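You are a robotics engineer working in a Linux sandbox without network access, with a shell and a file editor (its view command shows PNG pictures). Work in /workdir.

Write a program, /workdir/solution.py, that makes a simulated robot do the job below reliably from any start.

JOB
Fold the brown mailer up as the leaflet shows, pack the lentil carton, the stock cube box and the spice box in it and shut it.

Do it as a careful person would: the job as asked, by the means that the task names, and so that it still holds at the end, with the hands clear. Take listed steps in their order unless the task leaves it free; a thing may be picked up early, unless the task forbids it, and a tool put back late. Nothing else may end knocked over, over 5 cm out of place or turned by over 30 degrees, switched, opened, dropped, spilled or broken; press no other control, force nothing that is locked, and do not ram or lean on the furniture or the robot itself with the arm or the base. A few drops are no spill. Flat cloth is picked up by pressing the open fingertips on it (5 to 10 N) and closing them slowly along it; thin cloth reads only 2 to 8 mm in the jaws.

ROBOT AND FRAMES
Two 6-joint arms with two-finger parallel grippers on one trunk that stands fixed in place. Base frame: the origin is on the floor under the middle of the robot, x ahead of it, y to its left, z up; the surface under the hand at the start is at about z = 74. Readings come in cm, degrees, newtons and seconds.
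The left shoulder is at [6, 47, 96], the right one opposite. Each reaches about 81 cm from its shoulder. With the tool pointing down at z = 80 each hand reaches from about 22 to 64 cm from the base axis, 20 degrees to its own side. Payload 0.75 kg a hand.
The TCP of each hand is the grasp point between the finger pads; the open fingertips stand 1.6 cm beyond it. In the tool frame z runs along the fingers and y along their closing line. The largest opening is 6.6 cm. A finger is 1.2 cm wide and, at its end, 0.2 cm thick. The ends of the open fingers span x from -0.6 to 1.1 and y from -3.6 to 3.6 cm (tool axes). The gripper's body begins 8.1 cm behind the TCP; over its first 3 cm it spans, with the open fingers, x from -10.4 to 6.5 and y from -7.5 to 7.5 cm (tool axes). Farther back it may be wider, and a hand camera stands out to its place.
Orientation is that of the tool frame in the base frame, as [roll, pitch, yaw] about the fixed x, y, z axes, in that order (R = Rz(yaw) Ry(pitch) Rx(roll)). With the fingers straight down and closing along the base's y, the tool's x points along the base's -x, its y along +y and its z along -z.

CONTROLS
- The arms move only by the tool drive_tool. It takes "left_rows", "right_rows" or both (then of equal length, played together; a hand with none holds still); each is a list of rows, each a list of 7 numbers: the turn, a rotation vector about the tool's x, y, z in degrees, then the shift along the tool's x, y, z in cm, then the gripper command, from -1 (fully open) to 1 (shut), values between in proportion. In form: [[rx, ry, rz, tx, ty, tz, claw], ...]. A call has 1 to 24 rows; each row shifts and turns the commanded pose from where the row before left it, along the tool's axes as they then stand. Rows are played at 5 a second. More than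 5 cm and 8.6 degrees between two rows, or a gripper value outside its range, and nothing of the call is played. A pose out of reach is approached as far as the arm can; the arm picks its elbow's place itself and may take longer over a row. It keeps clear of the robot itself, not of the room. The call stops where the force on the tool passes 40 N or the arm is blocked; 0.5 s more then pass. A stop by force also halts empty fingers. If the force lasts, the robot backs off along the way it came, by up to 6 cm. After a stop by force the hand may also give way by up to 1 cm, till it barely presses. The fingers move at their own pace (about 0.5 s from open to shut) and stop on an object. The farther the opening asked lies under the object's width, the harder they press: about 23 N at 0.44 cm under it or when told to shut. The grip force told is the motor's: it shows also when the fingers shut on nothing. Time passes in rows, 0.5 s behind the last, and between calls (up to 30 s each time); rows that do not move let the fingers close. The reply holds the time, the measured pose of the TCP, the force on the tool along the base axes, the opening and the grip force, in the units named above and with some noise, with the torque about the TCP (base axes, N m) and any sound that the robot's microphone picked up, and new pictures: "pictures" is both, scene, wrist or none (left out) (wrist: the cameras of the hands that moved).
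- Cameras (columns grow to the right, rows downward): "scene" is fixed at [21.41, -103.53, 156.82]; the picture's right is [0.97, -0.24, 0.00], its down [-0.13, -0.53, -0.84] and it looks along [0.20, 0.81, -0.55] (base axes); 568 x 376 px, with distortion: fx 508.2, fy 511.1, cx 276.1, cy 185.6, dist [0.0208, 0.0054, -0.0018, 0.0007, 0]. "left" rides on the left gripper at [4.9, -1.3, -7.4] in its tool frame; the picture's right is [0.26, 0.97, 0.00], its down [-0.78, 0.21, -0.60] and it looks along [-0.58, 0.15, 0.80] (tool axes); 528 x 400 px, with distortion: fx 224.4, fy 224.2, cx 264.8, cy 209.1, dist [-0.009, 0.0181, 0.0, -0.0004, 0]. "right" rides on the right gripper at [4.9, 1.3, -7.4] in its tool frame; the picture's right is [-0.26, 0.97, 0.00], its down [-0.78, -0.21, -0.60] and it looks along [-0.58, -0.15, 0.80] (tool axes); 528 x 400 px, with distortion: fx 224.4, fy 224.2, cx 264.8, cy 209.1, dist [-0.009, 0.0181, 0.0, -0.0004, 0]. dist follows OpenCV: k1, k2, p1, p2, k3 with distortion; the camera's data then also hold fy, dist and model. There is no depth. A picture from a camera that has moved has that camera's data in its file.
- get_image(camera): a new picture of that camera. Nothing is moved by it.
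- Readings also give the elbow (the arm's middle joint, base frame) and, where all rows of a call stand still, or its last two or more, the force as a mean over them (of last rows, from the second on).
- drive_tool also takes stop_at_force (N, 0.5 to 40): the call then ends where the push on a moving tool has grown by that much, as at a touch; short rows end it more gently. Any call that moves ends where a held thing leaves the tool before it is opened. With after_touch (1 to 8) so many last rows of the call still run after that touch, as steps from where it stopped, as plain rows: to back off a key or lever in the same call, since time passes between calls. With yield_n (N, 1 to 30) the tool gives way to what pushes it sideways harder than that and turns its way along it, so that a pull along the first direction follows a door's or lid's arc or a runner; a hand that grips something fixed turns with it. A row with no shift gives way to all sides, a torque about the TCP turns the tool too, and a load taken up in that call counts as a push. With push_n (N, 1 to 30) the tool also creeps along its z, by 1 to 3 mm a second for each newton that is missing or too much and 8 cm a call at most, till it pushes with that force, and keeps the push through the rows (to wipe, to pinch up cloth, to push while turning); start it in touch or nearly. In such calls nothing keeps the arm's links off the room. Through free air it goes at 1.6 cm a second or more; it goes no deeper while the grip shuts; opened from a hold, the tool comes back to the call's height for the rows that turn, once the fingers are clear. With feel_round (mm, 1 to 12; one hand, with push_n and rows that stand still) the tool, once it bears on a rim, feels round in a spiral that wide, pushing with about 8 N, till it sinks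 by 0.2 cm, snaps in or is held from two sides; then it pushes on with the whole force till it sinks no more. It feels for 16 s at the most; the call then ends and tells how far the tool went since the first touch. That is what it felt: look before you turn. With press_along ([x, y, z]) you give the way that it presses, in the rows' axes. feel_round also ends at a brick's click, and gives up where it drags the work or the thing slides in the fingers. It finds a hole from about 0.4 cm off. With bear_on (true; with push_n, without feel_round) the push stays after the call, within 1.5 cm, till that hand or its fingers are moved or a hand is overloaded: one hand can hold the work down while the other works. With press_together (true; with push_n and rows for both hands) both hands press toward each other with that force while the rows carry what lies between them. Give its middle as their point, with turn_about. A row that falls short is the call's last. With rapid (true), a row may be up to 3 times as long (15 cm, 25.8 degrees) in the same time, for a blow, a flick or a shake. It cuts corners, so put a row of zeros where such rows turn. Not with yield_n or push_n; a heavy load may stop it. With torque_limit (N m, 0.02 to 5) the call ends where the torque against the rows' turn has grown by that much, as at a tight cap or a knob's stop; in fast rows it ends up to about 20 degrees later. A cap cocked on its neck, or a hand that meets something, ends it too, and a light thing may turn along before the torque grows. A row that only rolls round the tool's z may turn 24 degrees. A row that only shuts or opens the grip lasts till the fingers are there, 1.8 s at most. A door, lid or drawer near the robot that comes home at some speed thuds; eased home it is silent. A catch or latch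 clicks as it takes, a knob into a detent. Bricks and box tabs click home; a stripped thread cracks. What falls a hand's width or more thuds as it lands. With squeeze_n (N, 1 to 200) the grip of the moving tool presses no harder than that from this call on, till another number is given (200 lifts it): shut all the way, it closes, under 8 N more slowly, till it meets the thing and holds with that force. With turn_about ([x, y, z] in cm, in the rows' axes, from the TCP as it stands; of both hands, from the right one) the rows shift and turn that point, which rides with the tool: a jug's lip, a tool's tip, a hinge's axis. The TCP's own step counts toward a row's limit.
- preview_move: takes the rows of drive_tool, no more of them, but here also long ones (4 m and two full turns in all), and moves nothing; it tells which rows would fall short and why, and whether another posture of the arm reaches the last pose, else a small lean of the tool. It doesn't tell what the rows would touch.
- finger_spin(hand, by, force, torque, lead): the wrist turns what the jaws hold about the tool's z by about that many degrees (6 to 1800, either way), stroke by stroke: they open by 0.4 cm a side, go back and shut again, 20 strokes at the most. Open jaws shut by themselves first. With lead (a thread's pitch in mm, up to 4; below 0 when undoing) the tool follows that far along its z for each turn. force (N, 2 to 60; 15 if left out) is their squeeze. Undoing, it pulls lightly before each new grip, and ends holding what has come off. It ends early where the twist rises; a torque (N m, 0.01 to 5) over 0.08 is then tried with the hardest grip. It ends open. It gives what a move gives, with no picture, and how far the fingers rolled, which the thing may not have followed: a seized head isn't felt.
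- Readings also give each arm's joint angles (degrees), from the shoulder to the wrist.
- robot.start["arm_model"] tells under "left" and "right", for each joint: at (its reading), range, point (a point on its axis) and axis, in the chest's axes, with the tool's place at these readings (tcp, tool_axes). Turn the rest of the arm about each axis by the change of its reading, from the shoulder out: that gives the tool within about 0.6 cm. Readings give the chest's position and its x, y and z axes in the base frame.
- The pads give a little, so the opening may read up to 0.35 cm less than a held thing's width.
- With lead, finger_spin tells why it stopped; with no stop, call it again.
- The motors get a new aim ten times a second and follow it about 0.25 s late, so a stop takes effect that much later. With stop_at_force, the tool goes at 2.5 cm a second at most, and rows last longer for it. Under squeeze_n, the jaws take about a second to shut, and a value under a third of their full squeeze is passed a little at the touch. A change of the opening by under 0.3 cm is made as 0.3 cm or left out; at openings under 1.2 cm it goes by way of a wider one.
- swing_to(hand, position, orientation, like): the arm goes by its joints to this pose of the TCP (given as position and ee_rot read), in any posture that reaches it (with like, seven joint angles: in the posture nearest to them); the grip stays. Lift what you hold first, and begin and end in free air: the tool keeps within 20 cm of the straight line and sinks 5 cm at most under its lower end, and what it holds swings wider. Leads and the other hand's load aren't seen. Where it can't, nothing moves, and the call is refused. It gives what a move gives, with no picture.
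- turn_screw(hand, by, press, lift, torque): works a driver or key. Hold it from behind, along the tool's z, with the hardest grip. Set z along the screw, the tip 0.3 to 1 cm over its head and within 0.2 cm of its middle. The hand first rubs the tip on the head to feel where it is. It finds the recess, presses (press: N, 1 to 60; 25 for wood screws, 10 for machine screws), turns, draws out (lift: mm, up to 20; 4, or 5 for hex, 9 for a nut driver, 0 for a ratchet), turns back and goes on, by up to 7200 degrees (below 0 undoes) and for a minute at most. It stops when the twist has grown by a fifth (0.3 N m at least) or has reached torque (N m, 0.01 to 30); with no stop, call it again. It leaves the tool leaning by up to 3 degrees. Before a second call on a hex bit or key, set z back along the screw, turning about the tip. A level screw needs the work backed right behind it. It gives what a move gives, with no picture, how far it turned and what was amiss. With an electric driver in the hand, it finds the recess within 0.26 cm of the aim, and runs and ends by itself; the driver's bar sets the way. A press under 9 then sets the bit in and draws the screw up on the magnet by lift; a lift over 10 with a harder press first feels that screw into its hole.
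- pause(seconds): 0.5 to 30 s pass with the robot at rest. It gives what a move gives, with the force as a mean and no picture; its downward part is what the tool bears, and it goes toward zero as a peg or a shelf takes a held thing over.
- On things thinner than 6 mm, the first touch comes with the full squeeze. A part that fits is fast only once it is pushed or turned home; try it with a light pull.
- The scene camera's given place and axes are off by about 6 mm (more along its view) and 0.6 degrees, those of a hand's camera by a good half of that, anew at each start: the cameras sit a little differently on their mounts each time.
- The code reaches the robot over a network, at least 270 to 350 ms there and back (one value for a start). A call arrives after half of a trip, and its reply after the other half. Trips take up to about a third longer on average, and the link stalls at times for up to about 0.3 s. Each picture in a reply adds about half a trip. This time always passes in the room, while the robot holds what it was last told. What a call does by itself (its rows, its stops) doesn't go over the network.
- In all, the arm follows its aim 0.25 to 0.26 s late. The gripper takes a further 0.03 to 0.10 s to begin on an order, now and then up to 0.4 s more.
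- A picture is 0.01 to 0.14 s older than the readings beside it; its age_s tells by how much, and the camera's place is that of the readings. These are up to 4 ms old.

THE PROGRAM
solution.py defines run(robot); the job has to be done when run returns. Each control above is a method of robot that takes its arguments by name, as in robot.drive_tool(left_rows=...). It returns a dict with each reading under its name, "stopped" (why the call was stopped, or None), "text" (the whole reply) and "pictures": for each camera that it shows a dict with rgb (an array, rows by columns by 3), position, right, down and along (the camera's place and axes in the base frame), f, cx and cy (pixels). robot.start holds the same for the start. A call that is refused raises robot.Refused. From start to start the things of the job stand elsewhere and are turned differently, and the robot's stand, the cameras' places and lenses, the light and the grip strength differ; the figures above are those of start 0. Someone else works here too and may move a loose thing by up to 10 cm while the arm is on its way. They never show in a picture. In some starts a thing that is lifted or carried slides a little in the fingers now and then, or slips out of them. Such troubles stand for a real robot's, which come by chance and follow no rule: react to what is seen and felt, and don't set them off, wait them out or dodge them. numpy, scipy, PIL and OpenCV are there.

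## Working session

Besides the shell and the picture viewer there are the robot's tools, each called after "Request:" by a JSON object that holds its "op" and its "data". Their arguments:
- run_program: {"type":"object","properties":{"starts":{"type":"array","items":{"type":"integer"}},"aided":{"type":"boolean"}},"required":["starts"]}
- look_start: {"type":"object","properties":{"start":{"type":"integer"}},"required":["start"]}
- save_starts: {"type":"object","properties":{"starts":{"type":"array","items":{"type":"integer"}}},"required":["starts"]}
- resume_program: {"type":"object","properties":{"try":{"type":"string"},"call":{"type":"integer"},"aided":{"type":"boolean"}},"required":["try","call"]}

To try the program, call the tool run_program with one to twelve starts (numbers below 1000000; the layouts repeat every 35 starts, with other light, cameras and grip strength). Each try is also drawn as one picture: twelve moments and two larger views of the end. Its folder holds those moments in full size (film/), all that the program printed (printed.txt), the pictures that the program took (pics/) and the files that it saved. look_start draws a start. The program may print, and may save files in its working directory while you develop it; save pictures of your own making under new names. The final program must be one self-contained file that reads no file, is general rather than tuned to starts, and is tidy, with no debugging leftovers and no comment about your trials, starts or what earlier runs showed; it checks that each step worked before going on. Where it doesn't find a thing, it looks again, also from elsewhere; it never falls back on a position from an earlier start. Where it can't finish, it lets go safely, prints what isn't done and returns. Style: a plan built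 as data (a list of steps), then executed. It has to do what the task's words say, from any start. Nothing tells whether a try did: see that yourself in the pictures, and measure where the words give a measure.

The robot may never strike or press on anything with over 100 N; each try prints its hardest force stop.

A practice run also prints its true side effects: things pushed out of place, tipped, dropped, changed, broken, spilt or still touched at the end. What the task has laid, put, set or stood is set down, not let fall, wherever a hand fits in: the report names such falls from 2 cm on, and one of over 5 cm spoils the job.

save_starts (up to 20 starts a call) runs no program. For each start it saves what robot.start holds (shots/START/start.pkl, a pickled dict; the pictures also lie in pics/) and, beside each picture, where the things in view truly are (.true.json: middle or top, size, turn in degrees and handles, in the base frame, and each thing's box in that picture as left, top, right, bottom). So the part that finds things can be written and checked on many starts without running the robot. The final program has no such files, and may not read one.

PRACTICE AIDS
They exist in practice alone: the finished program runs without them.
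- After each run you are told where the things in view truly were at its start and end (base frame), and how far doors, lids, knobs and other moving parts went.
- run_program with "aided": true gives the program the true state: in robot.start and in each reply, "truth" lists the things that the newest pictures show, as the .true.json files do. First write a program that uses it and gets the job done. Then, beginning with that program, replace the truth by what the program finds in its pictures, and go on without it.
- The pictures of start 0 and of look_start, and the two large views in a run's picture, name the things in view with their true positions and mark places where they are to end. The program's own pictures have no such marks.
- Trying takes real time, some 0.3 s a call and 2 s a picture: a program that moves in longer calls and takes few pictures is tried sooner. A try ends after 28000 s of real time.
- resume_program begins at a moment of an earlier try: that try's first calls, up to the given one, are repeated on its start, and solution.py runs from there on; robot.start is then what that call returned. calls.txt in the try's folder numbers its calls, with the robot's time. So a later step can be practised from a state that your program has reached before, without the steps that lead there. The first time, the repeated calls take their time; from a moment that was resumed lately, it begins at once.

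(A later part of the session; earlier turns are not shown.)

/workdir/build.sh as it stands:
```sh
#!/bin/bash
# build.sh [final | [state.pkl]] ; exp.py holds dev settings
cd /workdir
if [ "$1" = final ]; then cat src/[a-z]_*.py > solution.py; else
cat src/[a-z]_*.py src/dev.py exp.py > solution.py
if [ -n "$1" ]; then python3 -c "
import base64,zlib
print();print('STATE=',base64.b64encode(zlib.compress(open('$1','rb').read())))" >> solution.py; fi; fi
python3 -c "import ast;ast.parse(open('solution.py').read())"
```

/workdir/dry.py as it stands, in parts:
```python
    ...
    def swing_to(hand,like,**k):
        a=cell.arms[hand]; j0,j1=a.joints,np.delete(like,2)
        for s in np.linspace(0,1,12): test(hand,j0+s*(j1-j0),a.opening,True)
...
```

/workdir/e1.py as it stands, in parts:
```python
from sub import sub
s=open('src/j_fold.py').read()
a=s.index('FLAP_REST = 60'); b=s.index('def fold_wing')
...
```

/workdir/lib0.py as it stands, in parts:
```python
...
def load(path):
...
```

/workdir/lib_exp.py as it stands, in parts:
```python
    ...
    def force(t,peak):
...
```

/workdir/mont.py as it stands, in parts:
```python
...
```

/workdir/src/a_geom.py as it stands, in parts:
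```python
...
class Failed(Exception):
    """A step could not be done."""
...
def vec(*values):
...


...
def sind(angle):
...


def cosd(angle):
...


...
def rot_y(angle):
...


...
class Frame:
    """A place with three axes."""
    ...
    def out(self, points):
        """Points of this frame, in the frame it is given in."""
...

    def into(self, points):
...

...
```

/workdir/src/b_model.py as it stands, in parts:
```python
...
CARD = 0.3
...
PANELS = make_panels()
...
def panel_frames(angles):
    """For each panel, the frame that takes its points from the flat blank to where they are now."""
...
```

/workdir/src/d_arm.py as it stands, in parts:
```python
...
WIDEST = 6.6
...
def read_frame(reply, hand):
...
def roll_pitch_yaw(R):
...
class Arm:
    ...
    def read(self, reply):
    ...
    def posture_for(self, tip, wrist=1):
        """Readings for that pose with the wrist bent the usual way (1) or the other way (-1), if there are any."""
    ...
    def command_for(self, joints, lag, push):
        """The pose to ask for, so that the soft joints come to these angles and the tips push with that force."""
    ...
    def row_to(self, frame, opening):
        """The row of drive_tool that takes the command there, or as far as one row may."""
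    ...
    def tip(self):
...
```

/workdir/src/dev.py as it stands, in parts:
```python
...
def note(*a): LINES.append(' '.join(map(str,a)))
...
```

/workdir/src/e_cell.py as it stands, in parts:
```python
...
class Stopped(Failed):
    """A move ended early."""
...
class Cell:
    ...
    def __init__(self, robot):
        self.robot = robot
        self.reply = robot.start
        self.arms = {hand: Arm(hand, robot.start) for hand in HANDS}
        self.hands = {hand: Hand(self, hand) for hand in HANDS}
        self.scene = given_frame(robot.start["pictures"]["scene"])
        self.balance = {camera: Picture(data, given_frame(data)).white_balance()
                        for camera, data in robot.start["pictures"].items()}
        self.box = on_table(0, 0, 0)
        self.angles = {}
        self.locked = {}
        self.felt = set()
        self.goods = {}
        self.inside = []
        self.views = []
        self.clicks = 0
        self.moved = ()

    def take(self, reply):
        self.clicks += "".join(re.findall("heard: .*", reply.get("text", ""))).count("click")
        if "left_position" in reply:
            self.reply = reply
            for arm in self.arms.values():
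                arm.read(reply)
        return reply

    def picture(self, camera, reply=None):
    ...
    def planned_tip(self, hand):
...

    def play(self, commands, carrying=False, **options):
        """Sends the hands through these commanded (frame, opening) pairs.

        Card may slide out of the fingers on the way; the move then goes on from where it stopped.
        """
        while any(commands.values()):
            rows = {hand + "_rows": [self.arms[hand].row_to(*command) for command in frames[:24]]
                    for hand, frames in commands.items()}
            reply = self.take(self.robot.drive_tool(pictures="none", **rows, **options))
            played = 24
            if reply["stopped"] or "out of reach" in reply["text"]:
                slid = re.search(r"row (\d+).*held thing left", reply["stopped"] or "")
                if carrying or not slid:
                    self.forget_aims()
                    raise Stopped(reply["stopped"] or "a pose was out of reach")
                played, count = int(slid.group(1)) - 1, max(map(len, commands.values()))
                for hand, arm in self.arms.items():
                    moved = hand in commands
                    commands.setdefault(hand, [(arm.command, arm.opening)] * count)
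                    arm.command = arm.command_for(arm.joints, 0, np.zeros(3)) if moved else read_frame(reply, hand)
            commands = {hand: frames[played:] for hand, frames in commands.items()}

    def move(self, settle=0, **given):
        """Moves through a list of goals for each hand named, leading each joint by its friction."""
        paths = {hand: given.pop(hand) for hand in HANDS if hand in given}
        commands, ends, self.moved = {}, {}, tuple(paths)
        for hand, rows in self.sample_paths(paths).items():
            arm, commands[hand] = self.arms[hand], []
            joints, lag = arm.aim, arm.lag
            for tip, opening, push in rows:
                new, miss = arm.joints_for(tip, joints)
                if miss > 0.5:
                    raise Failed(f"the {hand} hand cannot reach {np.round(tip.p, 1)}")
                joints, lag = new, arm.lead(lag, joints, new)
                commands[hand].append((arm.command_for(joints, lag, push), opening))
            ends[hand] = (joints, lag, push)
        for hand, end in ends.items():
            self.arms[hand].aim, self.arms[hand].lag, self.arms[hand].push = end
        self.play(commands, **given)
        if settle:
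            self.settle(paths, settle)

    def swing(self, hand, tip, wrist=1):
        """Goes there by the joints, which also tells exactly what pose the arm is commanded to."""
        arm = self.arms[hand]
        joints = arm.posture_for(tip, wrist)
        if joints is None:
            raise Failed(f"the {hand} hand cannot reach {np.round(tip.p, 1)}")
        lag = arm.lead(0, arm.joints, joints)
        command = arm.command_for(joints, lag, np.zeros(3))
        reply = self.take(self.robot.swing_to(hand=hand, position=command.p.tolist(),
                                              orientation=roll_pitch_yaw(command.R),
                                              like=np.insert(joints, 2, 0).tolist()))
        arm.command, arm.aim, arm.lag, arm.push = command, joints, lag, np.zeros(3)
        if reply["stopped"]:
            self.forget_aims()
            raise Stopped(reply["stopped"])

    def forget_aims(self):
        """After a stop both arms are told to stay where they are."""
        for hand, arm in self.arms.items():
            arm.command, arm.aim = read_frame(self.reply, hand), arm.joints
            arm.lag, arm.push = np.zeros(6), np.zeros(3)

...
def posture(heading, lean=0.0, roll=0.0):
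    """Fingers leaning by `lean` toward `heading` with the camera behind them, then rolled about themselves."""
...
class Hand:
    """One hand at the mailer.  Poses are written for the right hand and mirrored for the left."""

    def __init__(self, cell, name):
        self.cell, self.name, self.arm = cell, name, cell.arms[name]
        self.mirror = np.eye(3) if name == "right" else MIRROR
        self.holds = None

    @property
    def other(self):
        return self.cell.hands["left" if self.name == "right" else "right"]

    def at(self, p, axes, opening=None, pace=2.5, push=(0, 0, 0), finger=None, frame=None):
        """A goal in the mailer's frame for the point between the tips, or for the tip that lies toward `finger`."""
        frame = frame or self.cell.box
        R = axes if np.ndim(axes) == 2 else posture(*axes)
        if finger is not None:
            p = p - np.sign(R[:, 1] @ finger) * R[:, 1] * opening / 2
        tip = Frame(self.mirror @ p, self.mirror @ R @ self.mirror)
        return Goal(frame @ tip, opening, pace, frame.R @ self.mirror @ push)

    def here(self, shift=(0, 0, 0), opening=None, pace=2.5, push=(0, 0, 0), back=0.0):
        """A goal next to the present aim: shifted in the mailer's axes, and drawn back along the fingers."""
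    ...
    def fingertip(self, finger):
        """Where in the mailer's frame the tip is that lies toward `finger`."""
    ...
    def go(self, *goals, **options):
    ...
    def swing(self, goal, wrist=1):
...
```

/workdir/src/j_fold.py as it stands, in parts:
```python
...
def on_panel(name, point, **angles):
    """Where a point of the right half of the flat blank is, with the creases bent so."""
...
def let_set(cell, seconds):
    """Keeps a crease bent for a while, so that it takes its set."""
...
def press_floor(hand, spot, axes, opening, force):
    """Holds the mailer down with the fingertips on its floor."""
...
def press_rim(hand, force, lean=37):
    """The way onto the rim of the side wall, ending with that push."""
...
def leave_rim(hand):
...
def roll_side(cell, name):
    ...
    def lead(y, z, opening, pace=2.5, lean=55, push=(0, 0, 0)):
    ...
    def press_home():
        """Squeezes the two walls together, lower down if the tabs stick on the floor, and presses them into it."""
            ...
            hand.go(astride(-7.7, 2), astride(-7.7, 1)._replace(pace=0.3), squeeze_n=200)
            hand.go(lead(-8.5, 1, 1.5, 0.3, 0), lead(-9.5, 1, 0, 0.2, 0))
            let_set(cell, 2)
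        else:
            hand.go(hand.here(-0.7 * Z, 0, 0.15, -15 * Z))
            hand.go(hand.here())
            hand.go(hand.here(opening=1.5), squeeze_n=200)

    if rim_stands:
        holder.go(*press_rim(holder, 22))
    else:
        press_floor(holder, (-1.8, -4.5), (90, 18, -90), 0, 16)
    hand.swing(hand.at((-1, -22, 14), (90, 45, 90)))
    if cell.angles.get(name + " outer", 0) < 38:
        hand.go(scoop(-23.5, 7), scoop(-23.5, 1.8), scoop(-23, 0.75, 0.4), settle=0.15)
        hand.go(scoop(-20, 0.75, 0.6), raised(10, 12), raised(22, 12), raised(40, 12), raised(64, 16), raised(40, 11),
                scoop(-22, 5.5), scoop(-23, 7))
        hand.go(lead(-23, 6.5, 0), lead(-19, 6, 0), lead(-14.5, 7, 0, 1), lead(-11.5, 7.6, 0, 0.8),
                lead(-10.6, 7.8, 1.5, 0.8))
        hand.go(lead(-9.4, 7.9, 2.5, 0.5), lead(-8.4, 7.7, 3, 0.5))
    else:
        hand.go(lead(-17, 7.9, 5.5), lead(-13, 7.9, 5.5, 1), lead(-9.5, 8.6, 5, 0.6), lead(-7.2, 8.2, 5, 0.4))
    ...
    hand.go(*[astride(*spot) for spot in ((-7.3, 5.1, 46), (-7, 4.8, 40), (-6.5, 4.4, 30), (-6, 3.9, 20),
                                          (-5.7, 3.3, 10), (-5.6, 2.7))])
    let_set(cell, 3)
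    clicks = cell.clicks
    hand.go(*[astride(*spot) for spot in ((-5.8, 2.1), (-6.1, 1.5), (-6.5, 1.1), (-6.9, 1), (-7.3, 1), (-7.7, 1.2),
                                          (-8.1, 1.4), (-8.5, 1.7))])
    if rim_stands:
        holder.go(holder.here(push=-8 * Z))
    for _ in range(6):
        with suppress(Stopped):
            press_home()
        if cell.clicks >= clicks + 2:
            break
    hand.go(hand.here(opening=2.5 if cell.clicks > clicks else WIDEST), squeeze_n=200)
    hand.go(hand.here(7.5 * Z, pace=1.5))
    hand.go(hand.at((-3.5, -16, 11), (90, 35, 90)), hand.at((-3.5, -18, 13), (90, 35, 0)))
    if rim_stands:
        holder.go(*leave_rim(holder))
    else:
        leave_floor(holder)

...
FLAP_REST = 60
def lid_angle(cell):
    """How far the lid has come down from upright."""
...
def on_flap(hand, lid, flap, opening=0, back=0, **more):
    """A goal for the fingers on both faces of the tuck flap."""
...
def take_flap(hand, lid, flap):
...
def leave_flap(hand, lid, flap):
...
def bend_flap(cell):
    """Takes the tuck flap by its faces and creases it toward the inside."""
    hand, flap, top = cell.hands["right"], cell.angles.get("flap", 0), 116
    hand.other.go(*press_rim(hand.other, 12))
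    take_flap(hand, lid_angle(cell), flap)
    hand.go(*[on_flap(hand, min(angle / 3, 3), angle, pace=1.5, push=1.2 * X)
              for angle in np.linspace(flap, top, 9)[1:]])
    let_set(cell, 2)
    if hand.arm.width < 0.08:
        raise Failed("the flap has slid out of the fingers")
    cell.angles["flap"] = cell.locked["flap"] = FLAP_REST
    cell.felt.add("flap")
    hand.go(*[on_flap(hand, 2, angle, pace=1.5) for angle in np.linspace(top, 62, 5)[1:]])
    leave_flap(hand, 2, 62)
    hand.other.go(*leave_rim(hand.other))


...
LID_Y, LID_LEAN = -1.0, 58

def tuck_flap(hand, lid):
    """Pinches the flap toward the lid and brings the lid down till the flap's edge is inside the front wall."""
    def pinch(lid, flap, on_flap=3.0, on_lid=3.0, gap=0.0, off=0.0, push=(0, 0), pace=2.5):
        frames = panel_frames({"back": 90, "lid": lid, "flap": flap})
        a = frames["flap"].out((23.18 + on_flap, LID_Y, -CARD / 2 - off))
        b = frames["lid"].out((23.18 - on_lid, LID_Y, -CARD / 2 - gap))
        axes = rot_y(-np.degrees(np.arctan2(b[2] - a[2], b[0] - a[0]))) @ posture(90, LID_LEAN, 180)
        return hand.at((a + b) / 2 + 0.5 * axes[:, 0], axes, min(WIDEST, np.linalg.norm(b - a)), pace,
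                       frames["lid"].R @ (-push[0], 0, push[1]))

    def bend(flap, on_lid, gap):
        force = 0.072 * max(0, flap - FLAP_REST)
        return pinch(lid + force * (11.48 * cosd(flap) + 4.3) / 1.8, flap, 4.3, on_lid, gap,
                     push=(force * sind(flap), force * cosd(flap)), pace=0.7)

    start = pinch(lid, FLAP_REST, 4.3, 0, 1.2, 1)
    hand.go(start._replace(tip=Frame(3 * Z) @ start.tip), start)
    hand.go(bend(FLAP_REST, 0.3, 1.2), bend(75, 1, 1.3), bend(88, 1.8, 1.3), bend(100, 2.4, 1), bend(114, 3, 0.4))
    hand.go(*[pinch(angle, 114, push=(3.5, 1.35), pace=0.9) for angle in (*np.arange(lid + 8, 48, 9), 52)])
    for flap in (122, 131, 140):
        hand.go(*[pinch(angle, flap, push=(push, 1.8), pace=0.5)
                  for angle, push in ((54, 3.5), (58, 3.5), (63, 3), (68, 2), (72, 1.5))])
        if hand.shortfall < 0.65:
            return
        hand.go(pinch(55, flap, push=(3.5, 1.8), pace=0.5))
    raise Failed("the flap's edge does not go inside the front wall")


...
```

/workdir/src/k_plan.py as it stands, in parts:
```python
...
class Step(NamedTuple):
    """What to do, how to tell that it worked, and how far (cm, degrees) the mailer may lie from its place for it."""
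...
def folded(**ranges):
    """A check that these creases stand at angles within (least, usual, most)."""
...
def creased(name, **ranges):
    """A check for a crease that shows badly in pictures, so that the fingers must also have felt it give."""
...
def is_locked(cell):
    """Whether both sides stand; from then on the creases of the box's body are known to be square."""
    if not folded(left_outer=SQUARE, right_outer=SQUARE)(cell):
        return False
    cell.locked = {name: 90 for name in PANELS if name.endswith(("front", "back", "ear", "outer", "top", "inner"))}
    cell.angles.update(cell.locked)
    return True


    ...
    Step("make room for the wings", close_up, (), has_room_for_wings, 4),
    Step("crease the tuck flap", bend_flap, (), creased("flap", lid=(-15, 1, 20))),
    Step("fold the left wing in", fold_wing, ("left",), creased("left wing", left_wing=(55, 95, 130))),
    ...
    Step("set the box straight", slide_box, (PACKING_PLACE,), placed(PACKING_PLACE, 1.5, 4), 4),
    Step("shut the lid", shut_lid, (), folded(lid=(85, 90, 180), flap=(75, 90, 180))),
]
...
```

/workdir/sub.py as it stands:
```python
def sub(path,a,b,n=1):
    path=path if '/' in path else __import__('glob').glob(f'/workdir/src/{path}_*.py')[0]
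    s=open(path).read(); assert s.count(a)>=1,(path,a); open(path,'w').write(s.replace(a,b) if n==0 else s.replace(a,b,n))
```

```bash
cd /workdir && sed -n '/^29 /,$p' runs/073_start19/dev.txt | sed -n '48,64p' | cut -c1-200; python3 view.py 073.19 '#797-812' 2>&1 | tail -3; cat view.py
```

```text
   [reop1713] [ 0.1 -0. ] -0.1 t0 Rt=81 Rw=96 | l [-2.8  9.2  6.6] e[ 0.2 -0.1  0.2] w0.0 F[-4.  1.  5.]
   [reop1713] [ 0.1 -0. ] -0.1 t0 Rt=81 Rw=96 | l [-2.4  9.3  6.6] e[ 0.6 -0.   0.1] w0.0 F[-2.  2. 17.]
   [reop1714] [ 0.1 -0. ] -0.3 t0 Rt=81 Ri=98 Rw=98 | l [-2.3  9.4  6.6] e[0.7 0.  0.1] w0.0 F[-1.  0. 16.] r [ -8.3 -11.5  11. ] e[ 0.1  0.2 -0.6] w4.97 F[3. 2. 2.]
   [reop1714] [ 0.1 -0. ] -0.1 t0 Rt=81 Ri=98 Rw=116 | l [-2.3  9.4  6.6] e[0.7 0.  0.1] w0.0 F[-1.  1. 15.]
   [reop1714] [0.2 0.1] 0.4 t0 Rt=81 Ri=98 Rw=98 | l [-2.3  9.4  6.6] e[0.7 0.  0.1] w0.0 F[-0.  1. 16.]
   [reop1715] [0.2 0.1] 0.4 t0 lid=40 flap=59 Rt=81 Ri=98 Rw=98 | l [-2.3  9.4  6.6] e[0.7 0.  0.1] w0.0 F[-1.  0. 17.]
   [reop1715] [0.2 0.1] 0.4 t0 lid=32 flap=58 Rt=81 Ri=98 Rw=98 | l [-2.3  9.4  6.6] e[0.7 0.  0.1] w0.0 F[-1.  0. 15.]
   [reop1715] [0.2 0.1] 0.4 t0 lid=24 flap=59 Rt=81 Ri=98 Rw=98 | l [-2.3  9.3  6.5] e[0.7 0.  0.1] w0.0 F[ 0.  0. 16.]
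   [reop1715] [0.2 0.1] 0.4 t0 lid=17 flap=58 Rt=81 Ri=98 Rw=98 | l [-2.3  9.4  6.5] e[0.7 0.  0.1] w0.0 F[-0.  0. 15.]
   [reop1715] [0.2 0.1] 0.4 t0 lid=9 flap=58 Rt=81 Ri=98 Rw=98 | l [-2.3  9.4  6.5] e[0.7 0.  0.1] w0.0 F[ 0.  0. 16.]
   [reop1715] [0.2 0.1] 0.4 t0 lid=0 flap=58 Rt=81 Ri=98 Rw=98 | l [-2.3  9.4  6.5] e[0.7 0.  0.1] w0.0 F[-0. -0. 16.]
   [reop1715] [0.2 0.1] 0.4 t0 lid=-9 flap=60 Rt=81 Ri=98 Rw=98 | l [-2.3  9.4  6.5] e[0.7 0.  0.1] w0.0 F[-0.  0. 16.]
  FAILED: a pose was out of reach
   [fail] [0.2 0.1] 0.4 t0 lid=-12 flap=61 Rt=81 Ri=98 Rw=98 | l [-2.3  9.4  6.5] e[0. 0. 0.] w0.0 F[ 0.  1. 15.] r [ 6.9 -4.2 19.2] e[0. 0. 0.] w0.17 F[-4. -2.  6.]
  look [39.6  0.4] -3.4 q[0.65] err [-0.1 -0. ] -0.1 lid=1/3 flap=91/52 Rt=90/81 Ri=90/98 Rw=91/98
  try
   [shut1736] [0.1 0. ] 0.1 t0 flap=52 Lw=94 Rt=81 Rw=98 | l [-2.9  9.5  9.3] e[0.1 0.1 0. ] w0.0 F[-5.  3.  2.]
runs/073_start19 8
# view.py run [tagprefix[:cam]...] : montage of logged pictures; -o draws the estimated model
import sys,pickle,glob,numpy as np,cv2
from mont import mont
from dry import *
args=[a for a in sys.argv[1:] if a[0]!='-']
d=sorted(glob.glob("runs/*"))[-1] if args[0]=="last" else glob.glob("runs/%03d_start%s"%(int(args[0].split(".")[0]),args[0].split(".")[1] if "." in args[0] else "*"))[0]
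L=pickle.load(open(d+'/log.pkl','rb')); sel=args[1:]; ims=[];labs=[]
def match(s,l):
    if s[0]=='#': a,_,b=s[1:].partition('-'); return int(a)<=l['n']<=int(b or a)
    t,_,c=s.partition(':'); return (l['tag']==t or not t.isdigit() and l['tag'].startswith(t)) and l['cam'].startswith(c)
L=[l for l in L if not sel or any(match(s,l) for s in sel)]
W=420 if len(L)>4 else 640
if len(L)>12: W=320
for l in L:
    rgb=cv2.imdecode(l['data']['rgb'],1); pic=Picture({**l['data'],'rgb':rgb},Frame(*l['frame'])); im=np.ascontiguousarray(rgb[...,::-1]); o=np.zeros(2); S=W/528
    box=Frame(*l['result'][:2]) if 'result' in l else Frame(*l['box']) if l['box'] else on_table(35,0,0)
    if l['cam']=='scene' and '-f' not in sys.argv:
        r=int(pic.focal[0]*26/np.linalg.norm(pic.frame.p-box.p)); c=pic.project(box.out((2,0,7))).astype(int); o=np.maximum(c-(r,int(r*0.757)),0); im=im[o[1]:o[1]+int(2*r*0.757),o[0]:o[0]+2*r]; S=W/(2*r)
    im=cv2.resize(im,None,fx=S,fy=S,interpolation=cv2.INTER_CUBIC); im=(255*(im/255.)**0.75).astype(np.uint8)
    if '-o' in sys.argv:
        for rim in np.split(pic.project(mailer_rims(box,l['result'][2] if 'result' in l else l['angles'])),RIM_ENDS): cv2.polylines(im,[((rim-o+0.5)*S).astype(np.int32)],True,(255,0,0),1)
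    can=np.zeros((int(W*0.757),W,3),np.uint8); h,w=min(im.shape[0],can.shape[0]),min(im.shape[1],W); can[:h,:w]=im[:h,:w]
    ims.append(can); labs.append(f"{l['tag']}:{l['cam'][0]} #{l['n']}")
mont(ims,'v/a.png',1290//W,1.0,labs); print(d,len(ims))
```

View /workdir/v/a.png

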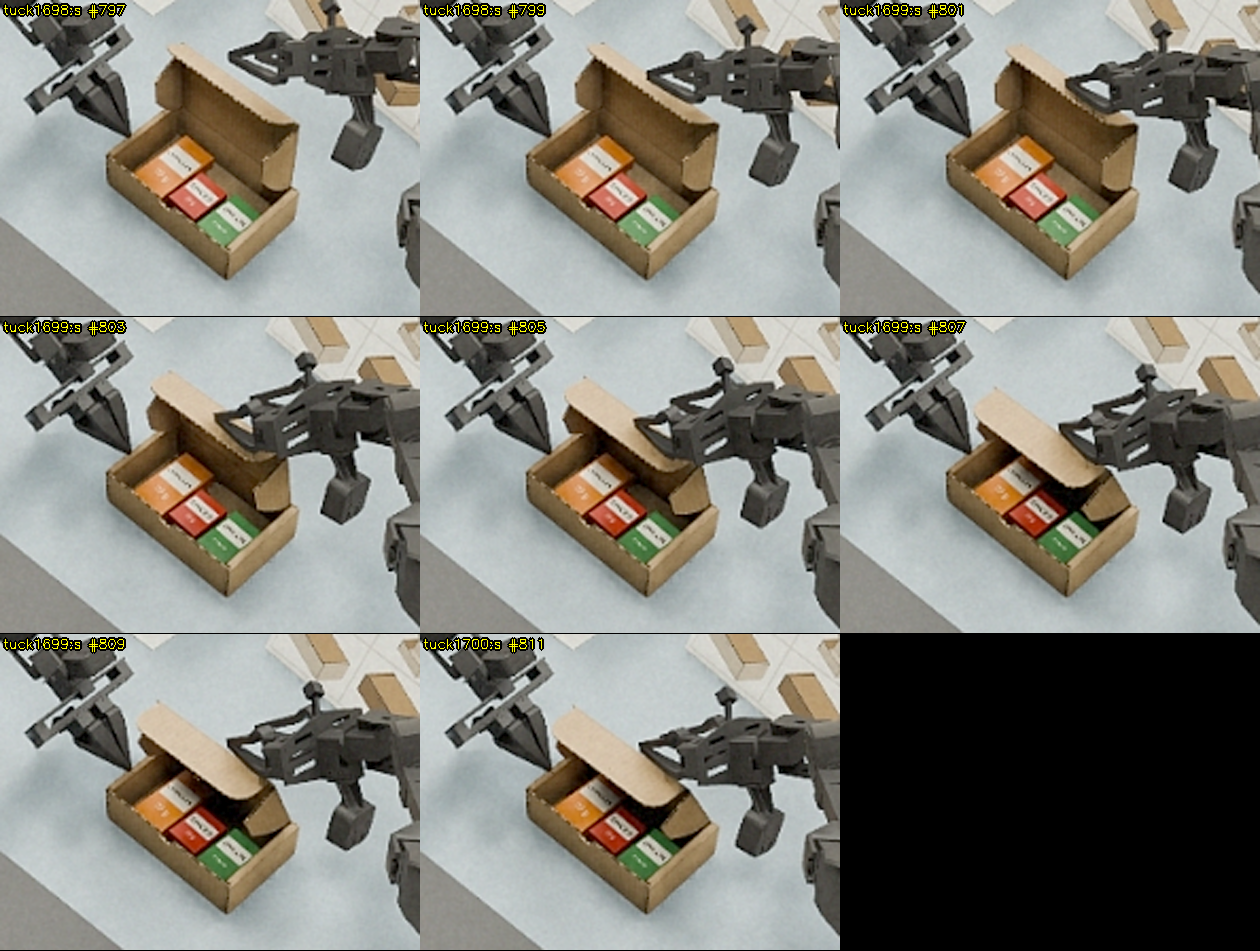

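```bash
cd /workdir && python3 - <<'EOF'
import pickle,glob,numpy as np
for d in sorted(glob.glob('runs/07[013]_start*')):
    L=pickle.load(open(d+'/log.pkl','rb')); o={}
    for l in L:
        t=l['truth']
        if l['tag'] in('9','11','14','18','19','24','25','26','27','28') and 'result' in l and 'brown mailer lid' in t and 'brown mailer back wall' in t:
            o[l['tag']]=f"{l['tag']}:{l['result'][2].get('lid',0):.0f}/{t['brown mailer lid']['now']:.0f}"+(f",f{l['result'][2].get('flap',0):.0f}/{t['brown mailer tuck flap']['now']:.0f}" if 'brown mailer tuck flap' in t and l['tag'] in ('19','28') else '')
    if '19' in o: print(d[5:],*o.values())
EOF
```

```text
(no output)
```

```bash
cd /workdir && python3 - <<'EOF'
import pickle,glob,numpy as np
for d in sorted(glob.glob('runs/07[013]_start*')):
    L=pickle.load(open(d+'/log.pkl','rb')); o={}; T={}
    for l in L:
        T.update(l['truth'])
        if l['tag'] in('9','11','14','18','19','25','26','27','28') and 'result' in l and l['cam']=='right':
            o[l['tag']]=f"{l['tag']}:{l['result'][2].get('lid',0):.0f}/{T['brown mailer lid']['now']:.0f}"+(f",f{l['result'][2].get('flap',0):.0f}/{T['brown mailer tuck flap']['now']:.0f}" if l['tag'] in ('19','28') else '')
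    if '19' in o: print(d[5:],*o.values())
EOF
```

```text
070_start10 9:0/-0 11:-1/-0 14:1/-0 18:1/0 19:-0/0,f0/-0 25:1/2 26:-2/-1 27:-2/-1 28:-2/-1,f60/62
070_start11 9:-1/-0 11:-1/-0 14:-0/-0 18:-1/-0 19:-1/-0,f0/0 25:2/1 26:-3/1 27:-3/1 28:-3/1,f60/60
070_start16 9:0/-0 11:1/-0 14:2/-0 18:-0/1 19:-0/1,f0/0 25:-6/1 26:-3/1 27:-3/1 28:-3/1,f60/61
070_start17 9:-1/-0 11:0/-0 14:1/-0 18:-1/-0 19:-1/-0,f0/-0 25:1/-0 26:-3/-0 27:-3/-0 28:-3/-0,f60/60
070_start18 9:1/-0 11:-0/-0 14:1/-0 18:-2/-0 19:-1/-0,f0/-0 25:2/1 26:-2/1 27:-2/1 28:-2/1,f60/60
070_start19 9:-1/-0 11:-3/-0 14:-1/-0 18:-2/-0 19:-2/-0,f0/-0 25:1/0 26:-4/0 27:-4/0 28:-4/0,f60/62
070_start20 9:0/-0 11:-0/-0 14:1/-0 18:1/-0 19:-1/-0,f0/-0 25:1/2 26:-2/2 27:-2/2 28:-2/2,f60/61
070_start34 9:-0/-0 11:1/-0 14:1/-0 18:0/0 19:-1/0,f0/-0 25:2/1 26:-2/1 27:-2/1 28:-2/1,f60/61
070_start6 9:-1/-0 11:0/-0 14:1/-0 18:-1/-0 19:-1/-0,f0/-0 25:1/1 26:-3/1 27:-3/1
070_start9 9:-0/-0 11:1/-0 14:2/-0 18:4/0 19:-1/0,f0/-0 25:1/1 26:-4/1 27:-5/1 28:-6/1,f60/61
071_start11 9:-1/-0 11:-2/-0 14:-0/-0 18:-2/-0 19:-1/-0,f0/-0 25:1/1 26:-3/1 27:-3/1 28:-2/1,f60/60
071_start13 9:-2/-0 11:-3/-0 14:-0/-0 18:-3/0 19:-2/0,f0/-0 25:-0/2 26:-4/2 27:-4/2 28:-4/2,f60/62
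071_start15 9:0/-0 11:1/-0 14:4/-0 18:2/-0 19:-1/-0,f0/-0 25:-2/0 26:-2/0 27:-2/0 28:-3/0,f60/60
071_start23 9:-0/-0 11:-0/-0 14:1/-0 18:-1/0 19:-1/0,f0/-0
071_start24 9:-1/-0 11:-2/-0 14:0/-0 18:-2/0 19:-1/0,f0/-0 25:1/1 26:-3/1 27:-3/1 28:-3/1,f60/61
071_start25 9:1/-0 11:1/-0 14:1/-0 18:-2/-0 19:-1/-0,f0/-0 25:1/1 26:-3/1 27:-3/1 28:-3/1,f60/60
071_start6 9:0/-0 11:-0/-0 14:1/-0 18:-1/0 19:-2/0,f0/-0 25:1/2 26:-3/2 27:-3/2 28:-2/2,f60/62
071_start9 9:0/-0 11:1/-0 14:2/-0 18:2/0 19:-1/0,f0/0 25:1/0 26:-4/0 27:-3/0 28:-3/0,f60/60
073_start13 9:-1/-0 11:-4/-0 14:-0/-0 18:-4/-0 19:-2/-0,f0/-0 25:-2/-0 26:-4/-0 27:-4/-0 28:-4/-0,f60/63
073_start19 9:-2/-0 11:-2/-0 14:-1/-0 18:-3/0 19:-1/0,f0/-0 25:1/1 26:-3/1 27:-3/1 28:-4/1,f60/61
073_start21 9:-1/-0 11:-1/-0 14:1/-0 18:3/-0 19:-1/-0,f0/-0 25:-4/1 26:-3/1 27:-3/1 28:-3/1,f60/60
073_start22 9:-1/0 11:1/0 14:2/0 18:-0/0 19:-1/0,f0/-0 25:1/0 26:-3/0 27:-3/0 28:-3/0,f60/60
073_start23 9:0/-0 11:-0/-0 14:2/-0 18:-3/-0 19:-1/-0,f0/-0 25:1/1 26:-3/1 27:-3/1 28:-3/1,f60/60
073_start26 9:-1/-0 11:-1/-0 14:0/-0 18:-3/0 19:-2/-0,f0/-0 25:1/2 26:-2/2 27:-2/2 28:-2/2,f60/62
073_start27 9:-0/-0 11:1/-0 14:2/-0 18:2/-0 19:-1/-0,f0/-0 25:2/-0 26:-3/-0 27:-2/-0 28:-2/-0,f60/61
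073_start28 9:-0/-0 11:-0/-0 14:1/-0 18:1/-0 19:-1/-0,f0/-0 25:-14/2 26:-13/4
073_start29 9:0/-0 11:2/-0 14:1/-0 18:-1/-0 19:-2/-0,f0/-0 25:1/1 26:-4/1 27:-4/1 28:-4/1,f60/60
073_start30 9:1/-0 11:0/-0 14:2/-0 18:-1/-0 19:-1/-0,f0/-0 25:1/1 26:-3/1 27:-2/1 28:-2/1,f60/60
073_start32 9:0/-0 11:-0/-0 14:3/-0 18:1/-0 19:-1/-0,f0/-0 25:1/1 26:-3/1 27:-3/1 28:-2/1,f60/61
073_start33 9:-1/-0 11:1/-0 14:2/-0 18:-0/-0 19:-1/-0,f0/-0 25:2/1 26:-3/1 27:-2/1 28:-2/1,f60/61
```

```bash
cd /workdir && cat > e2.py <<'EOF'
from sub import sub
s=open('src/e_cell.py').read()
a=s.index('    def play(self'); b=s.index('    def move(self')
s=s[:a]+'''    def play(self, commands, carrying=False, **options):
        """Sends the hands through these commanded (frame, opening) pairs.

        Card may slide out of the fingers on the way, which stops both arms; they then go on as they were told.
        """
        while any(commands.values()):
            rows = {hand + "_rows": [self.arms[hand].row_to(*command) for command in frames[:24]]
                    for hand, frames in commands.items()}
            reply = self.take(self.robot.drive_tool(pictures="none", **rows, **options))
            played = 24
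            if reply["stopped"] or "out of reach" in reply["text"]:
                slid = re.search(r"row (\\d+).*held thing left", reply["stopped"] or "")
                if carrying or not slid:
                    self.forget_aims()
                    raise Stopped(reply["stopped"] or "a pose was out of reach")
                played = int(slid.group(1)) - 1
                for hand, arm in self.arms.items():
                    self.command(hand, commands[hand][played][0] if hand in commands else arm.command, arm.joints)
            commands = {hand: frames[played:] for hand, frames in commands.items()}

    def command(self, hand, frame, like):
        """Goes there by the joints, which also tells exactly what pose the arm is commanded to."""
        for _ in range(3):
            reply = self.take(self.robot.swing_to(hand=hand, position=frame.p.tolist(),
                                                  orientation=roll_pitch_yaw(frame.R),
                                                  like=np.insert(like, 2, 0).tolist()))
            if "held thing left" not in (reply["stopped"] or ""):
                break
        self.arms[hand].command = frame
        if reply["stopped"]:
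            self.forget_aims()
            raise Stopped(reply["stopped"])

'''+s[b:]
a=s.index('    def swing(self, hand, tip'); b=s.index('    def forget_aims')
s=s[:a]+'''    def swing(self, hand, tip, wrist=1):
        """Goes there through free air, in the posture with the wrist bent that way."""
        arm = self.arms[hand]
        joints = arm.posture_for(tip, wrist)
        if joints is None:
            raise Failed(f"the {hand} hand cannot reach {np.round(tip.p, 1)}")
        lag = arm.lead(0, arm.joints, joints)
        self.command(hand, arm.command_for(joints, lag, np.zeros(3)), joints)
        arm.aim, arm.lag, arm.push = joints, lag, np.zeros(3)

'''+s[b:]
open('src/e_cell.py','w').write(s)
EOF
python3 e2.py; cat > exp.py <<'EOF'
def test(cell):
    L,R=cell.hands['left'],cell.hands['right']
    def rep(t): note(t,cell.reply['time_s'],*[f"{h[0]} {cell.box.into(a.tip.p).round(2).tolist()} e{(cell.box.R.T@(a.tip.p-cell.planned_tip(h).p)).round(2).tolist()} F{a.force.round(0)}" for h,a in cell.arms.items()])
    press_floor(L,(0,-5),(90,30,0),0,14); rep('pressed')
    cell.command('left',L.arm.command,L.arm.joints); rep('again'); note(cell.reply['text'][:300])
    R.go(R.at((0,-8,5),(90,30,0),0),R.at((0,-3,1.5),(90,30,0),0)); rep('r')
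    old=L.arm.command; keep=L.arm.aim
    r=cell.take(cell.robot.drive_tool(right_rows=[[0,0,0,0,0,1,1]]*4,stop_at_force=6)); rep('stop'); note(r['stopped'])
    let_set(cell,1); rep('later')
    cell.command('left',old,L.arm.joints); rep('left again')
    cell.command('right',R.arm.command,R.arm.joints); rep('right again')
PLAN=[PLAN[0],Step('test',test,(),lambda c:True,1)]
EOF
./build.sh
```

```text
(no output)
```

Request:
{"op": "run_program", "data": {"starts": [19], "aided": true}}

```text
start 19: the program ran to its end; ended at 53 s after 38 calls; force stops 0; side effects: soup box is still touched; picture: runs/074_start19/film.png
truly, at the start (base frame, cm): brown mailer middle [31.0, -2.4, 74.1], turned -100.0 degrees; lentil carton middle [39.4, 33.0, 74.9], turned -97.0 degrees; brown mailer inside top [31.3, -2.5, 74.3], turned -100.0 degrees; stock cube box middle [47.1, 21.1, 74.9], turned -111.0 degrees; spice box middle [52.3, -23.5, 74.9], turned -117.0 degrees; brown mailer left inner wall middle [34.4, 16.4, 74.1], turned to 0.0 degrees (shut 90.0, open 0.0); brown mailer right outer wall middle [28.6, -15.0, 74.1], turned to -0.0 degrees (shut 90.0, open 0.0); brown mailer right back ear middle [37.3, -15.9, 74.1], turned to 0.0 degrees (shut 90.0, open 0.0); brown mailer right wall top middle [28.1, -18.1, 74.1], turned to 0.0 degrees (shut 90.0, open 0.0); brown mailer left wall top middle [33.8, 13.3, 74.1], turned to 0.0 degrees (shut 90.0, open 0.0); brown mailer right inner wall middle [27.5, -21.3, 74.1], turned to 0.0 degrees (shut 90.0, open 0.0); brown mailer left outer wall middle [33.3, 10.1, 74.1], turned to -0.0 degrees (shut 90.0, open 0.0); brown mailer back wall middle [39.6, -4.0, 74.1], turned to -0.0 degrees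 (shut 90.0, open 0.0); brown mailer right front ear middle [20.2, -12.7, 74.1], turned to -0.0 degrees (shut 90.0, open 0.0); brown mailer left back ear middle [41.7, 7.9, 74.1], turned to 0.0 degrees (shut 90.0, open 0.0); brown mailer right lid wing middle [46.3, -16.2, 74.1], turned to 0.0 degrees (shut 90.0, open 0.0)
truly, at the end (base frame, cm): brown mailer middle [31.1, -2.5, 74.1], turned -100.0 degrees; lentil carton middle [39.4, 33.0, 74.9], turned -97.0 degrees; brown mailer inside top [31.5, -2.6, 74.3], turned -100.0 degrees; stock cube box middle [47.1, 21.1, 74.9], turned -111.0 degrees; spice box middle [52.3, -23.5, 74.9], turned -117.0 degrees; brown mailer left outer wall middle [33.4, 10.0, 74.1], turned to 0.0 degrees (shut 90.0, open 0.0); brown mailer right outer wall middle [28.8, -15.1, 74.1], turned to 0.0 degrees (shut 90.0, open 0.0); brown mailer front wall middle [22.5, -0.9, 74.2], turned to 0.0 degrees (shut 90.0, open 0.0); brown mailer back wall middle [39.8, -4.1, 74.1], turned to 0.0 degrees (shut 90.0, open 0.0); brown mailer left wall top middle [34.0, 13.2, 74.2], turned to -0.0 degrees (shut 90.0, open 0.0); brown mailer left back ear middle [41.8, 7.8, 74.2], turned to 0.0 degrees (shut 90.0, open 0.0); brown mailer left front ear middle [24.7, 11.0, 74.2], turned to 0.0 degrees (shut 90.0, open 0.0); brown mailer right front ear middle [20.4, -12.8, 74.2], turned to 0.0 degrees (shut 90.0, open 0.0); brown mailer right back ear middle [37.4, -16.0, 74.2], turned to 0.0 degrees (shut 90.0, open 0.0); brown mailer right wall top middle [28.2, -18.2, 74.2], turned to -0.0 degrees (shut 90.0, open 0.0); brown mailer left inner wall middle [34.6, 16.3, 74.2], turned to -0.0 degrees (shut 90.0, open 0.0)
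truly, parts that move: brown mailer left inner wall turns from 90 (shut) to 0 (open) degrees: 0 at the start, 0 to 0 on the way, -0 at the end; brown mailer right outer wall turns from 90 (shut) to 0 (open) degrees: -0 at the start, -0 to -0 on the way, 0 at the end; brown mailer right back ear turns from 90 (shut) to 0 (open) degrees: 0 at the start, 0 to 0 on the way, 0 at the end; brown mailer right wall top turns from 90 (shut) to 0 (open) degrees: 0 at the start, 0 to 0 on the way, -0 at the end; brown mailer left wall top turns from 90 (shut) to 0 (open) degrees: 0 at the start, 0 to 0 on the way, -0 at the end; brown mailer right inner wall turns from 90 (shut) to 0 (open) degrees: 0 at the start, 0 to 0 on the way, -0 at the end; brown mailer left outer wall turns from 90 (shut) to 0 (open) degrees: -0 at the start, -0 to -0 on the way, 0 at the end; brown mailer back wall turns from 90 (shut) to 0 (open) degrees: -0 at the start, -0 to -0 on the way, 0 at the end
done
```

```bash
cd /workdir && cat $(ls -d runs/* | tail -1)/dev.txt | cut -c1-330
```

```text
0 find the blank #0
  try
  look [31.4 -2.6] -10.7 q[0.82] gauge [ 0.4 -0.2] -0.4 [1 1 2 1 2 1 2 2 3 2 2 1 2] err [0. 0.] -0.0
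1 test #28
  try
pressed 43.4 l [0.11, 4.9, 0.52] e[0.11, -0.1, 0.07] F[-1.  2. 15.] r [-2.33, -21.73, 15.3] e[0.08, 0.09, 0.3] F[ 1.  0. -3.]
again 44.5 l [0.12, 4.9, 0.51] e[0.12, -0.1, 0.06] F[-1.  3. 16.] r [-2.33, -21.72, 15.32] e[0.08, 0.1, 0.32] F[ 1.  0. -3.]
time_s: 44.5
left_position: [32.24, 2.97, 76.31]
left_ee_rot: [-178.2, 30.9, 79.7]
left_wrist_force: [-0.9, 3.1, 16.0]
left_moment: [0.15, 0.12, -0.18]
left_width: 0.0
left_gripper_force: 25.2
left_joint angles: [49.9, 40.0, 0.0, 96.4, 48.1, 33.9, -89.5]
left_elbow: [21.39, 28.8, 115.19]
right_posit
r 47.4 l [0.12, 4.9, 0.51] e[0.12, -0.1, 0.06] F[-2.  2. 15.] r [0.08, -2.96, 1.18] e[0.08, 0.04, -0.32] F[-2. -4.  4.]
    # 35 STOP stopped in row 2 (right hand): the force on the tool changed b ['test:2036']
stop 49.1 l [0.15, 4.94, 0.52] e[0.15, -0.06, 0.07] F[-1.  2.  4.] r [0.24, -2.45, 0.53] e[0.24, 0.55, -0.96] F[ 0. -0.  0.]
stopped in row 2 (right hand): the force on the tool changed by as much as was asked; the commanded pose now lies on the row's line, as far along as the tool got
later 51.0 l [0.14, 4.94, 0.53] e[0.14, -0.06, 0.08] F[-2.  3.  2.] r [0.25, -2.51, 0.54] e[0.25, 0.49, -0.96] F[ 1. -1. -0.]
left again 52.1 l [0.16, 4.94, 0.52] e[0.16, -0.06, 0.07] F[-1.  3. 16.] r [0.25, -2.55, 0.53] e[0.25, 0.45, -0.97] F[ 1.  1. -2.]
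right again 53.2 l [0.15, 4.93, 0.52] e[0.15, -0.07, 0.07] F[-2.  4. 17.] r [0.08, -2.96, 0.54] e[0.08, 0.04, -0.96] F[ 4.  5. -6.]
end #38
done
```

```bash
cd /workdir && cat > e3.py <<'EOF'
from sub import sub
sub('e','''        for hand, arm in self.arms.items():
            arm.command, arm.aim = read_frame(self.reply, hand), arm.joints
            arm.lag, arm.push = np.zeros(6), np.zeros(3)
''','''        for arm in self.arms.values():
            arm.aim, arm.lag, arm.push = arm.joints, np.zeros(6), np.zeros(3)
            arm.command = arm.command_for(arm.aim, arm.lag, arm.push)
''')
sub('e','''    @property
    def shortfall''','''    @property
    def held_up(self):
        """How far above their aim the fingertips stand."""
        return self.arm.tip.p[2] - self.cell.planned_tip(self.name).p[2]

    @property
    def shortfall''')
sub('j','''    if rim_stands:
        holder.go(holder.here(push=-8 * Z))
    for _ in range(6):
        with suppress(Stopped):
            press_home()
''','''    for _ in range(6):
        with suppress(Stopped):
            holder.go(holder.here(push=(-8 if rim_stands else -16) * Z))
            press_home()
''')
sub('j','''    cell.angles["flap"] = cell.locked["flap"] = FLAP_REST
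    cell.felt.add("flap")
''','''    cell.locked["flap"] = FLAP_REST
    cell.felt.add("flap")
''')
s=open('src/j_fold.py').read()
a=s.index('def tuck_flap')
s=s[:a]+'''def prop_lid(hand, lid):
    """The way for the shut fingers to the free edge of their side's wing, where they keep the lid from falling."""
    def before_wing(gap, outside):
        edge = on_panel("right wing", (19.2, -13.63 - gap, 0), back=90, lid=lid, right_wing=90)
        return hand.at(edge + (2.2 - outside) * vec(0, sind(LID_LEAN), -cosd(LID_LEAN)), (90, LID_LEAN, 0), 0, 1.5)
    return [before_wing(2.5, 7), before_wing(2.5, 0), before_wing(0.7, 0)]


def tuck_flap(hand, lid):
    """Pinches the flap toward the lid and brings the lid down till the flap's edge is inside the front wall.

    The lid's stiff crease backs the pinch; once it has been bent, the other hand has to.
    """
    def pinch(lid, flap, on_flap=3.0, on_lid=3.0, gap=0.0, off=0.0, push=(0, 0), pace=2.5):
        frames = panel_frames({"back": 90, "lid": lid, "flap": flap})
        a = frames["flap"].out((23.18 + on_flap, LID_Y, -CARD / 2 - off))
        b = frames["lid"].out((23.18 - on_lid, LID_Y, -CARD / 2 - gap))
        axes = rot_y(-np.degrees(np.arctan2(b[2] - a[2], b[0] - a[0]))) @ posture(90, LID_LEAN, 180)
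        return hand.at((a + b) / 2 + 0.5 * axes[:, 0], axes, min(WIDEST, np.linalg.norm(b - a)), pace,
                       frames["lid"].R @ (-push[0], 0, push[1]))

    def bend(flap, on_lid, gap):
        force = 0.072 * max(0, flap - FLAP_REST)
        return pinch(lid - 3 + force * (11.48 * cosd(flap) + 4.3) / 1.8, flap, 4.3, on_lid, gap,
                     push=(force * sind(flap), force * cosd(flap)), pace=0.7)

    holder, start = hand.other, pinch(lid - 3, FLAP_REST, 4.3, 0, 1.2, 1)
    prop = prop_lid(holder, lid) if "lid" in hand.cell.felt else []
    holder.go(*(prop or press_rim(holder, 14, LID_LEAN)))
    hand.go(start._replace(tip=Frame(3 * Z) @ start.tip), start)
    hand.go(bend(FLAP_REST, 0.3, 1.2), bend(75, 1, 1.3), bend(88, 1.8, 1.3), bend(100, 2.4, 1), bend(114, 3, 0.4))
    if prop:
        holder.go(*reversed(prop), *press_rim(holder, 14, LID_LEAN))
    hand.cell.felt.add("lid")
    hand.go(*[pinch(angle, 114, push=(3.5, 1.35), pace=0.9) for angle in (*np.arange(lid + 5, 48, 9), 52)])
    for flap in (122, 131, 140):
        hand.go(*[pinch(angle, flap, push=(push, 1.8), pace=0.5)
                  for angle, push in ((54, 3.5), (58, 3.5), (63, 3), (68, 2), (72, 1.5))])
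        if hand.held_up < 0.7:
            holder.go(*leave_rim(holder))
            return
        hand.go(pinch(55, flap, push=(3.5, 1.8), pace=0.5))
    raise Failed("the flap's edge does not go inside the front wall")


def reopen_lid(cell):
    """Takes a lid that is half down back up by its flap, since only from there can the flap be pinched in."""
    hand, lid = cell.hands["right"], lid_angle(cell)
    hand.other.go(*press_rim(hand.other, 14, LID_LEAN))
    take_flap(hand, lid, FLAP_REST)
    hand.go(*[on_flap(hand, angle, FLAP_REST, pace=1.5) for angle in np.linspace(lid, 0, 7)[1:]],
            on_flap(hand, -7, FLAP_REST + 15, pace=1.5), on_flap(hand, -7, 112, pace=1.5))
    let_set(cell, 2)
    hand.go(*[on_flap(hand, 2, angle, pace=1.5) for angle in (100, 80, 62)])
    leave_flap(hand, 2, 62)
    hand.other.go(*leave_rim(hand.other))
    cell.angles["lid"] = 4


def shut_lid(cell):
    """Tucks the flap in, unless it is in already, and presses the lid home with one fingertip."""
    def on_lid(angle, opening=6, tilt=6, gap=0.15, pace=0.5, force=0):
        axes = rot_y(-tilt) @ posture(90, LID_LEAN, 180)
        spot = on_panel("lid", (20.18, LID_Y, -gap), back=90, lid=angle) + 0.5 * axes[:, 0]
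        return hand.at(spot, axes, opening, pace, -force * Z, finger=X)

    cell.locked -= {"lid", "flap"}
    cell.felt.discard("shut")
    if 15 < lid_angle(cell) < 66:
        reopen_lid(cell)
    hand, lid = cell.hands["right"], min(90, lid_angle(cell))
    hand.swing(hand.at((3, -12, 24), (90, LID_LEAN, 180)))
    if lid < 66:
        tuck_flap(hand, lid)
        hand.go(on_lid(72, 4.2, 28, force=1), on_lid(72, 5.2, 18, force=1), on_lid(73, 6, 10, force=1))
    else:
        hand.go(on_lid(lid, gap=4, pace=2.5), on_lid(lid, gap=1))
    hand.go(*[on_lid(angle, force=2) for angle in (80, 87) if angle > lid])
    for force in (5, 9, 14):
        hand.go(on_lid(90, force=force))
        let_set(cell, 3)
        if hand.held_up < 0.1:
            cell.felt.add("shut")
            break
    hand.go(on_lid(90, gap=1, pace=0.4), on_lid(90, gap=6, pace=2.5), hand.at((-3, -16, 17), (90, LID_LEAN, 180)))
'''
s=s.replace('''    cell.locked["flap"] = FLAP_REST
''','''    cell.locked.add("flap")
''')
open('src/j_fold.py','w').write(s)
sub('e','self.locked = {}','self.locked = set()')
sub('k','''    cell.locked = {name: 90 for name in PANELS if name.endswith(("front", "back", "ear", "outer", "top", "inner"))}
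    cell.angles.update(cell.locked)
''','''    cell.angles = {name: 90 for name in PANELS if name.endswith(("front", "back", "ear", "outer", "top", "inner"))}
    cell.angles["lid"] = 0
    cell.locked = set(cell.angles)
''')
sub('k','''the creases of the box's body are known to be square."""''','''the box's body is known to be square and its lid upright."""''')
sub('k','creased("flap", lid=(-15, 1, 20))','creased("flap", flap=(45, FLAP_REST, 75))')
sub('k','folded(lid=(85, 90, 180), flap=(75, 90, 180))','creased("shut", lid=(85, 90, 180), flap=(75, 90, 180)), 4')
EOF
python3 e3.py; grep -n "locked" src/*.py; for d in runs/073*; do grep "shut_lid:1742" $d/moves.txt | tail -1 | cut -c1-100; done
```

```text
src/dev.py:85:    cell=object.__new__(Cell); cell.locked={}; cell.felt=set(); cell.inside=[]; cell.__dict__.update(d); cell.robot=Counted(robot,n); cell.reply=robot.start; cell.take(robot.start)
src/e_cell.py:29:        self.locked = set()
src/g_track.py:114:    doubts = {name: 30 if name in (expected or {}) else 4 for name in angles if name not in cell.locked}
src/j_fold.py:309:    cell.locked.add("flap")
src/j_fold.py:414:    cell.locked -= {"lid", "flap"}
src/k_plan.py:45:def is_locked(cell):
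src/k_plan.py:51:    cell.locked = set(cell.angles)
src/k_plan.py:82:    Step("press the sides home", seat_sides, (), is_locked),
#720 shut_lid:1742 r [-5.4 -0.9  6. ] e[ 0.2 -0.2 -0.3] r1 w6.02 F[-2. -1.  4.]
#848 shut_lid:1742 r [-5.5 -0.6  6.7] e[0.1 0.1 0.3] r1 w6.03 F[-2. -5.  9.]
#707 shut_lid:1742 r [-5.6 -0.7  6.1] e[ 0.1  0.  -0.3] r1 w5.98 F[-0. -1.  4.]
#681 shut_lid:1742 r [-5.3 -0.5  7. ] e[0.3 0.2 0.6] r1 w6.02 F[-3. -3.  5.]
#694 shut_lid:1742 r [-5.7 -0.9  6.1] e[-0.  -0.1 -0.3] r1 w6.05 F[-2. -3.  5.]
#693 shut_lid:1742 r [-5.6 -0.8  6.1] e[ 0.  -0.  -0.3] r1 w6.03 F[-3. -3.  5.]
#655 shut_lid:1742 r [-5.7 -0.8  6. ] e[-0.  -0.  -0.4] r1 w5.99 F[-4. -3.  9.]
#726 shut_lid:1742 r [-5.8 -0.8  6. ] e[-0.2 -0.1 -0.4] r1 w6.04 F[-3. -3.  6.]
#654 shut_lid:1742 r [-5.7 -0.9  5.9] e[-0.1 -0.1 -0.4] r1 w6.01 F[-2. -3.  6.]
#662 shut_lid:1742 r [-5.5 -0.8  6.1] e[ 0.1 -0.1 -0.3] r0 w5.98 F[-1. -2.  6.]
#699 shut_lid:1742 r [-5.6 -0.8  6. ] e[ 0.  -0.1 -0.3] r1 w6.05 F[-3. -4.  8.]
```

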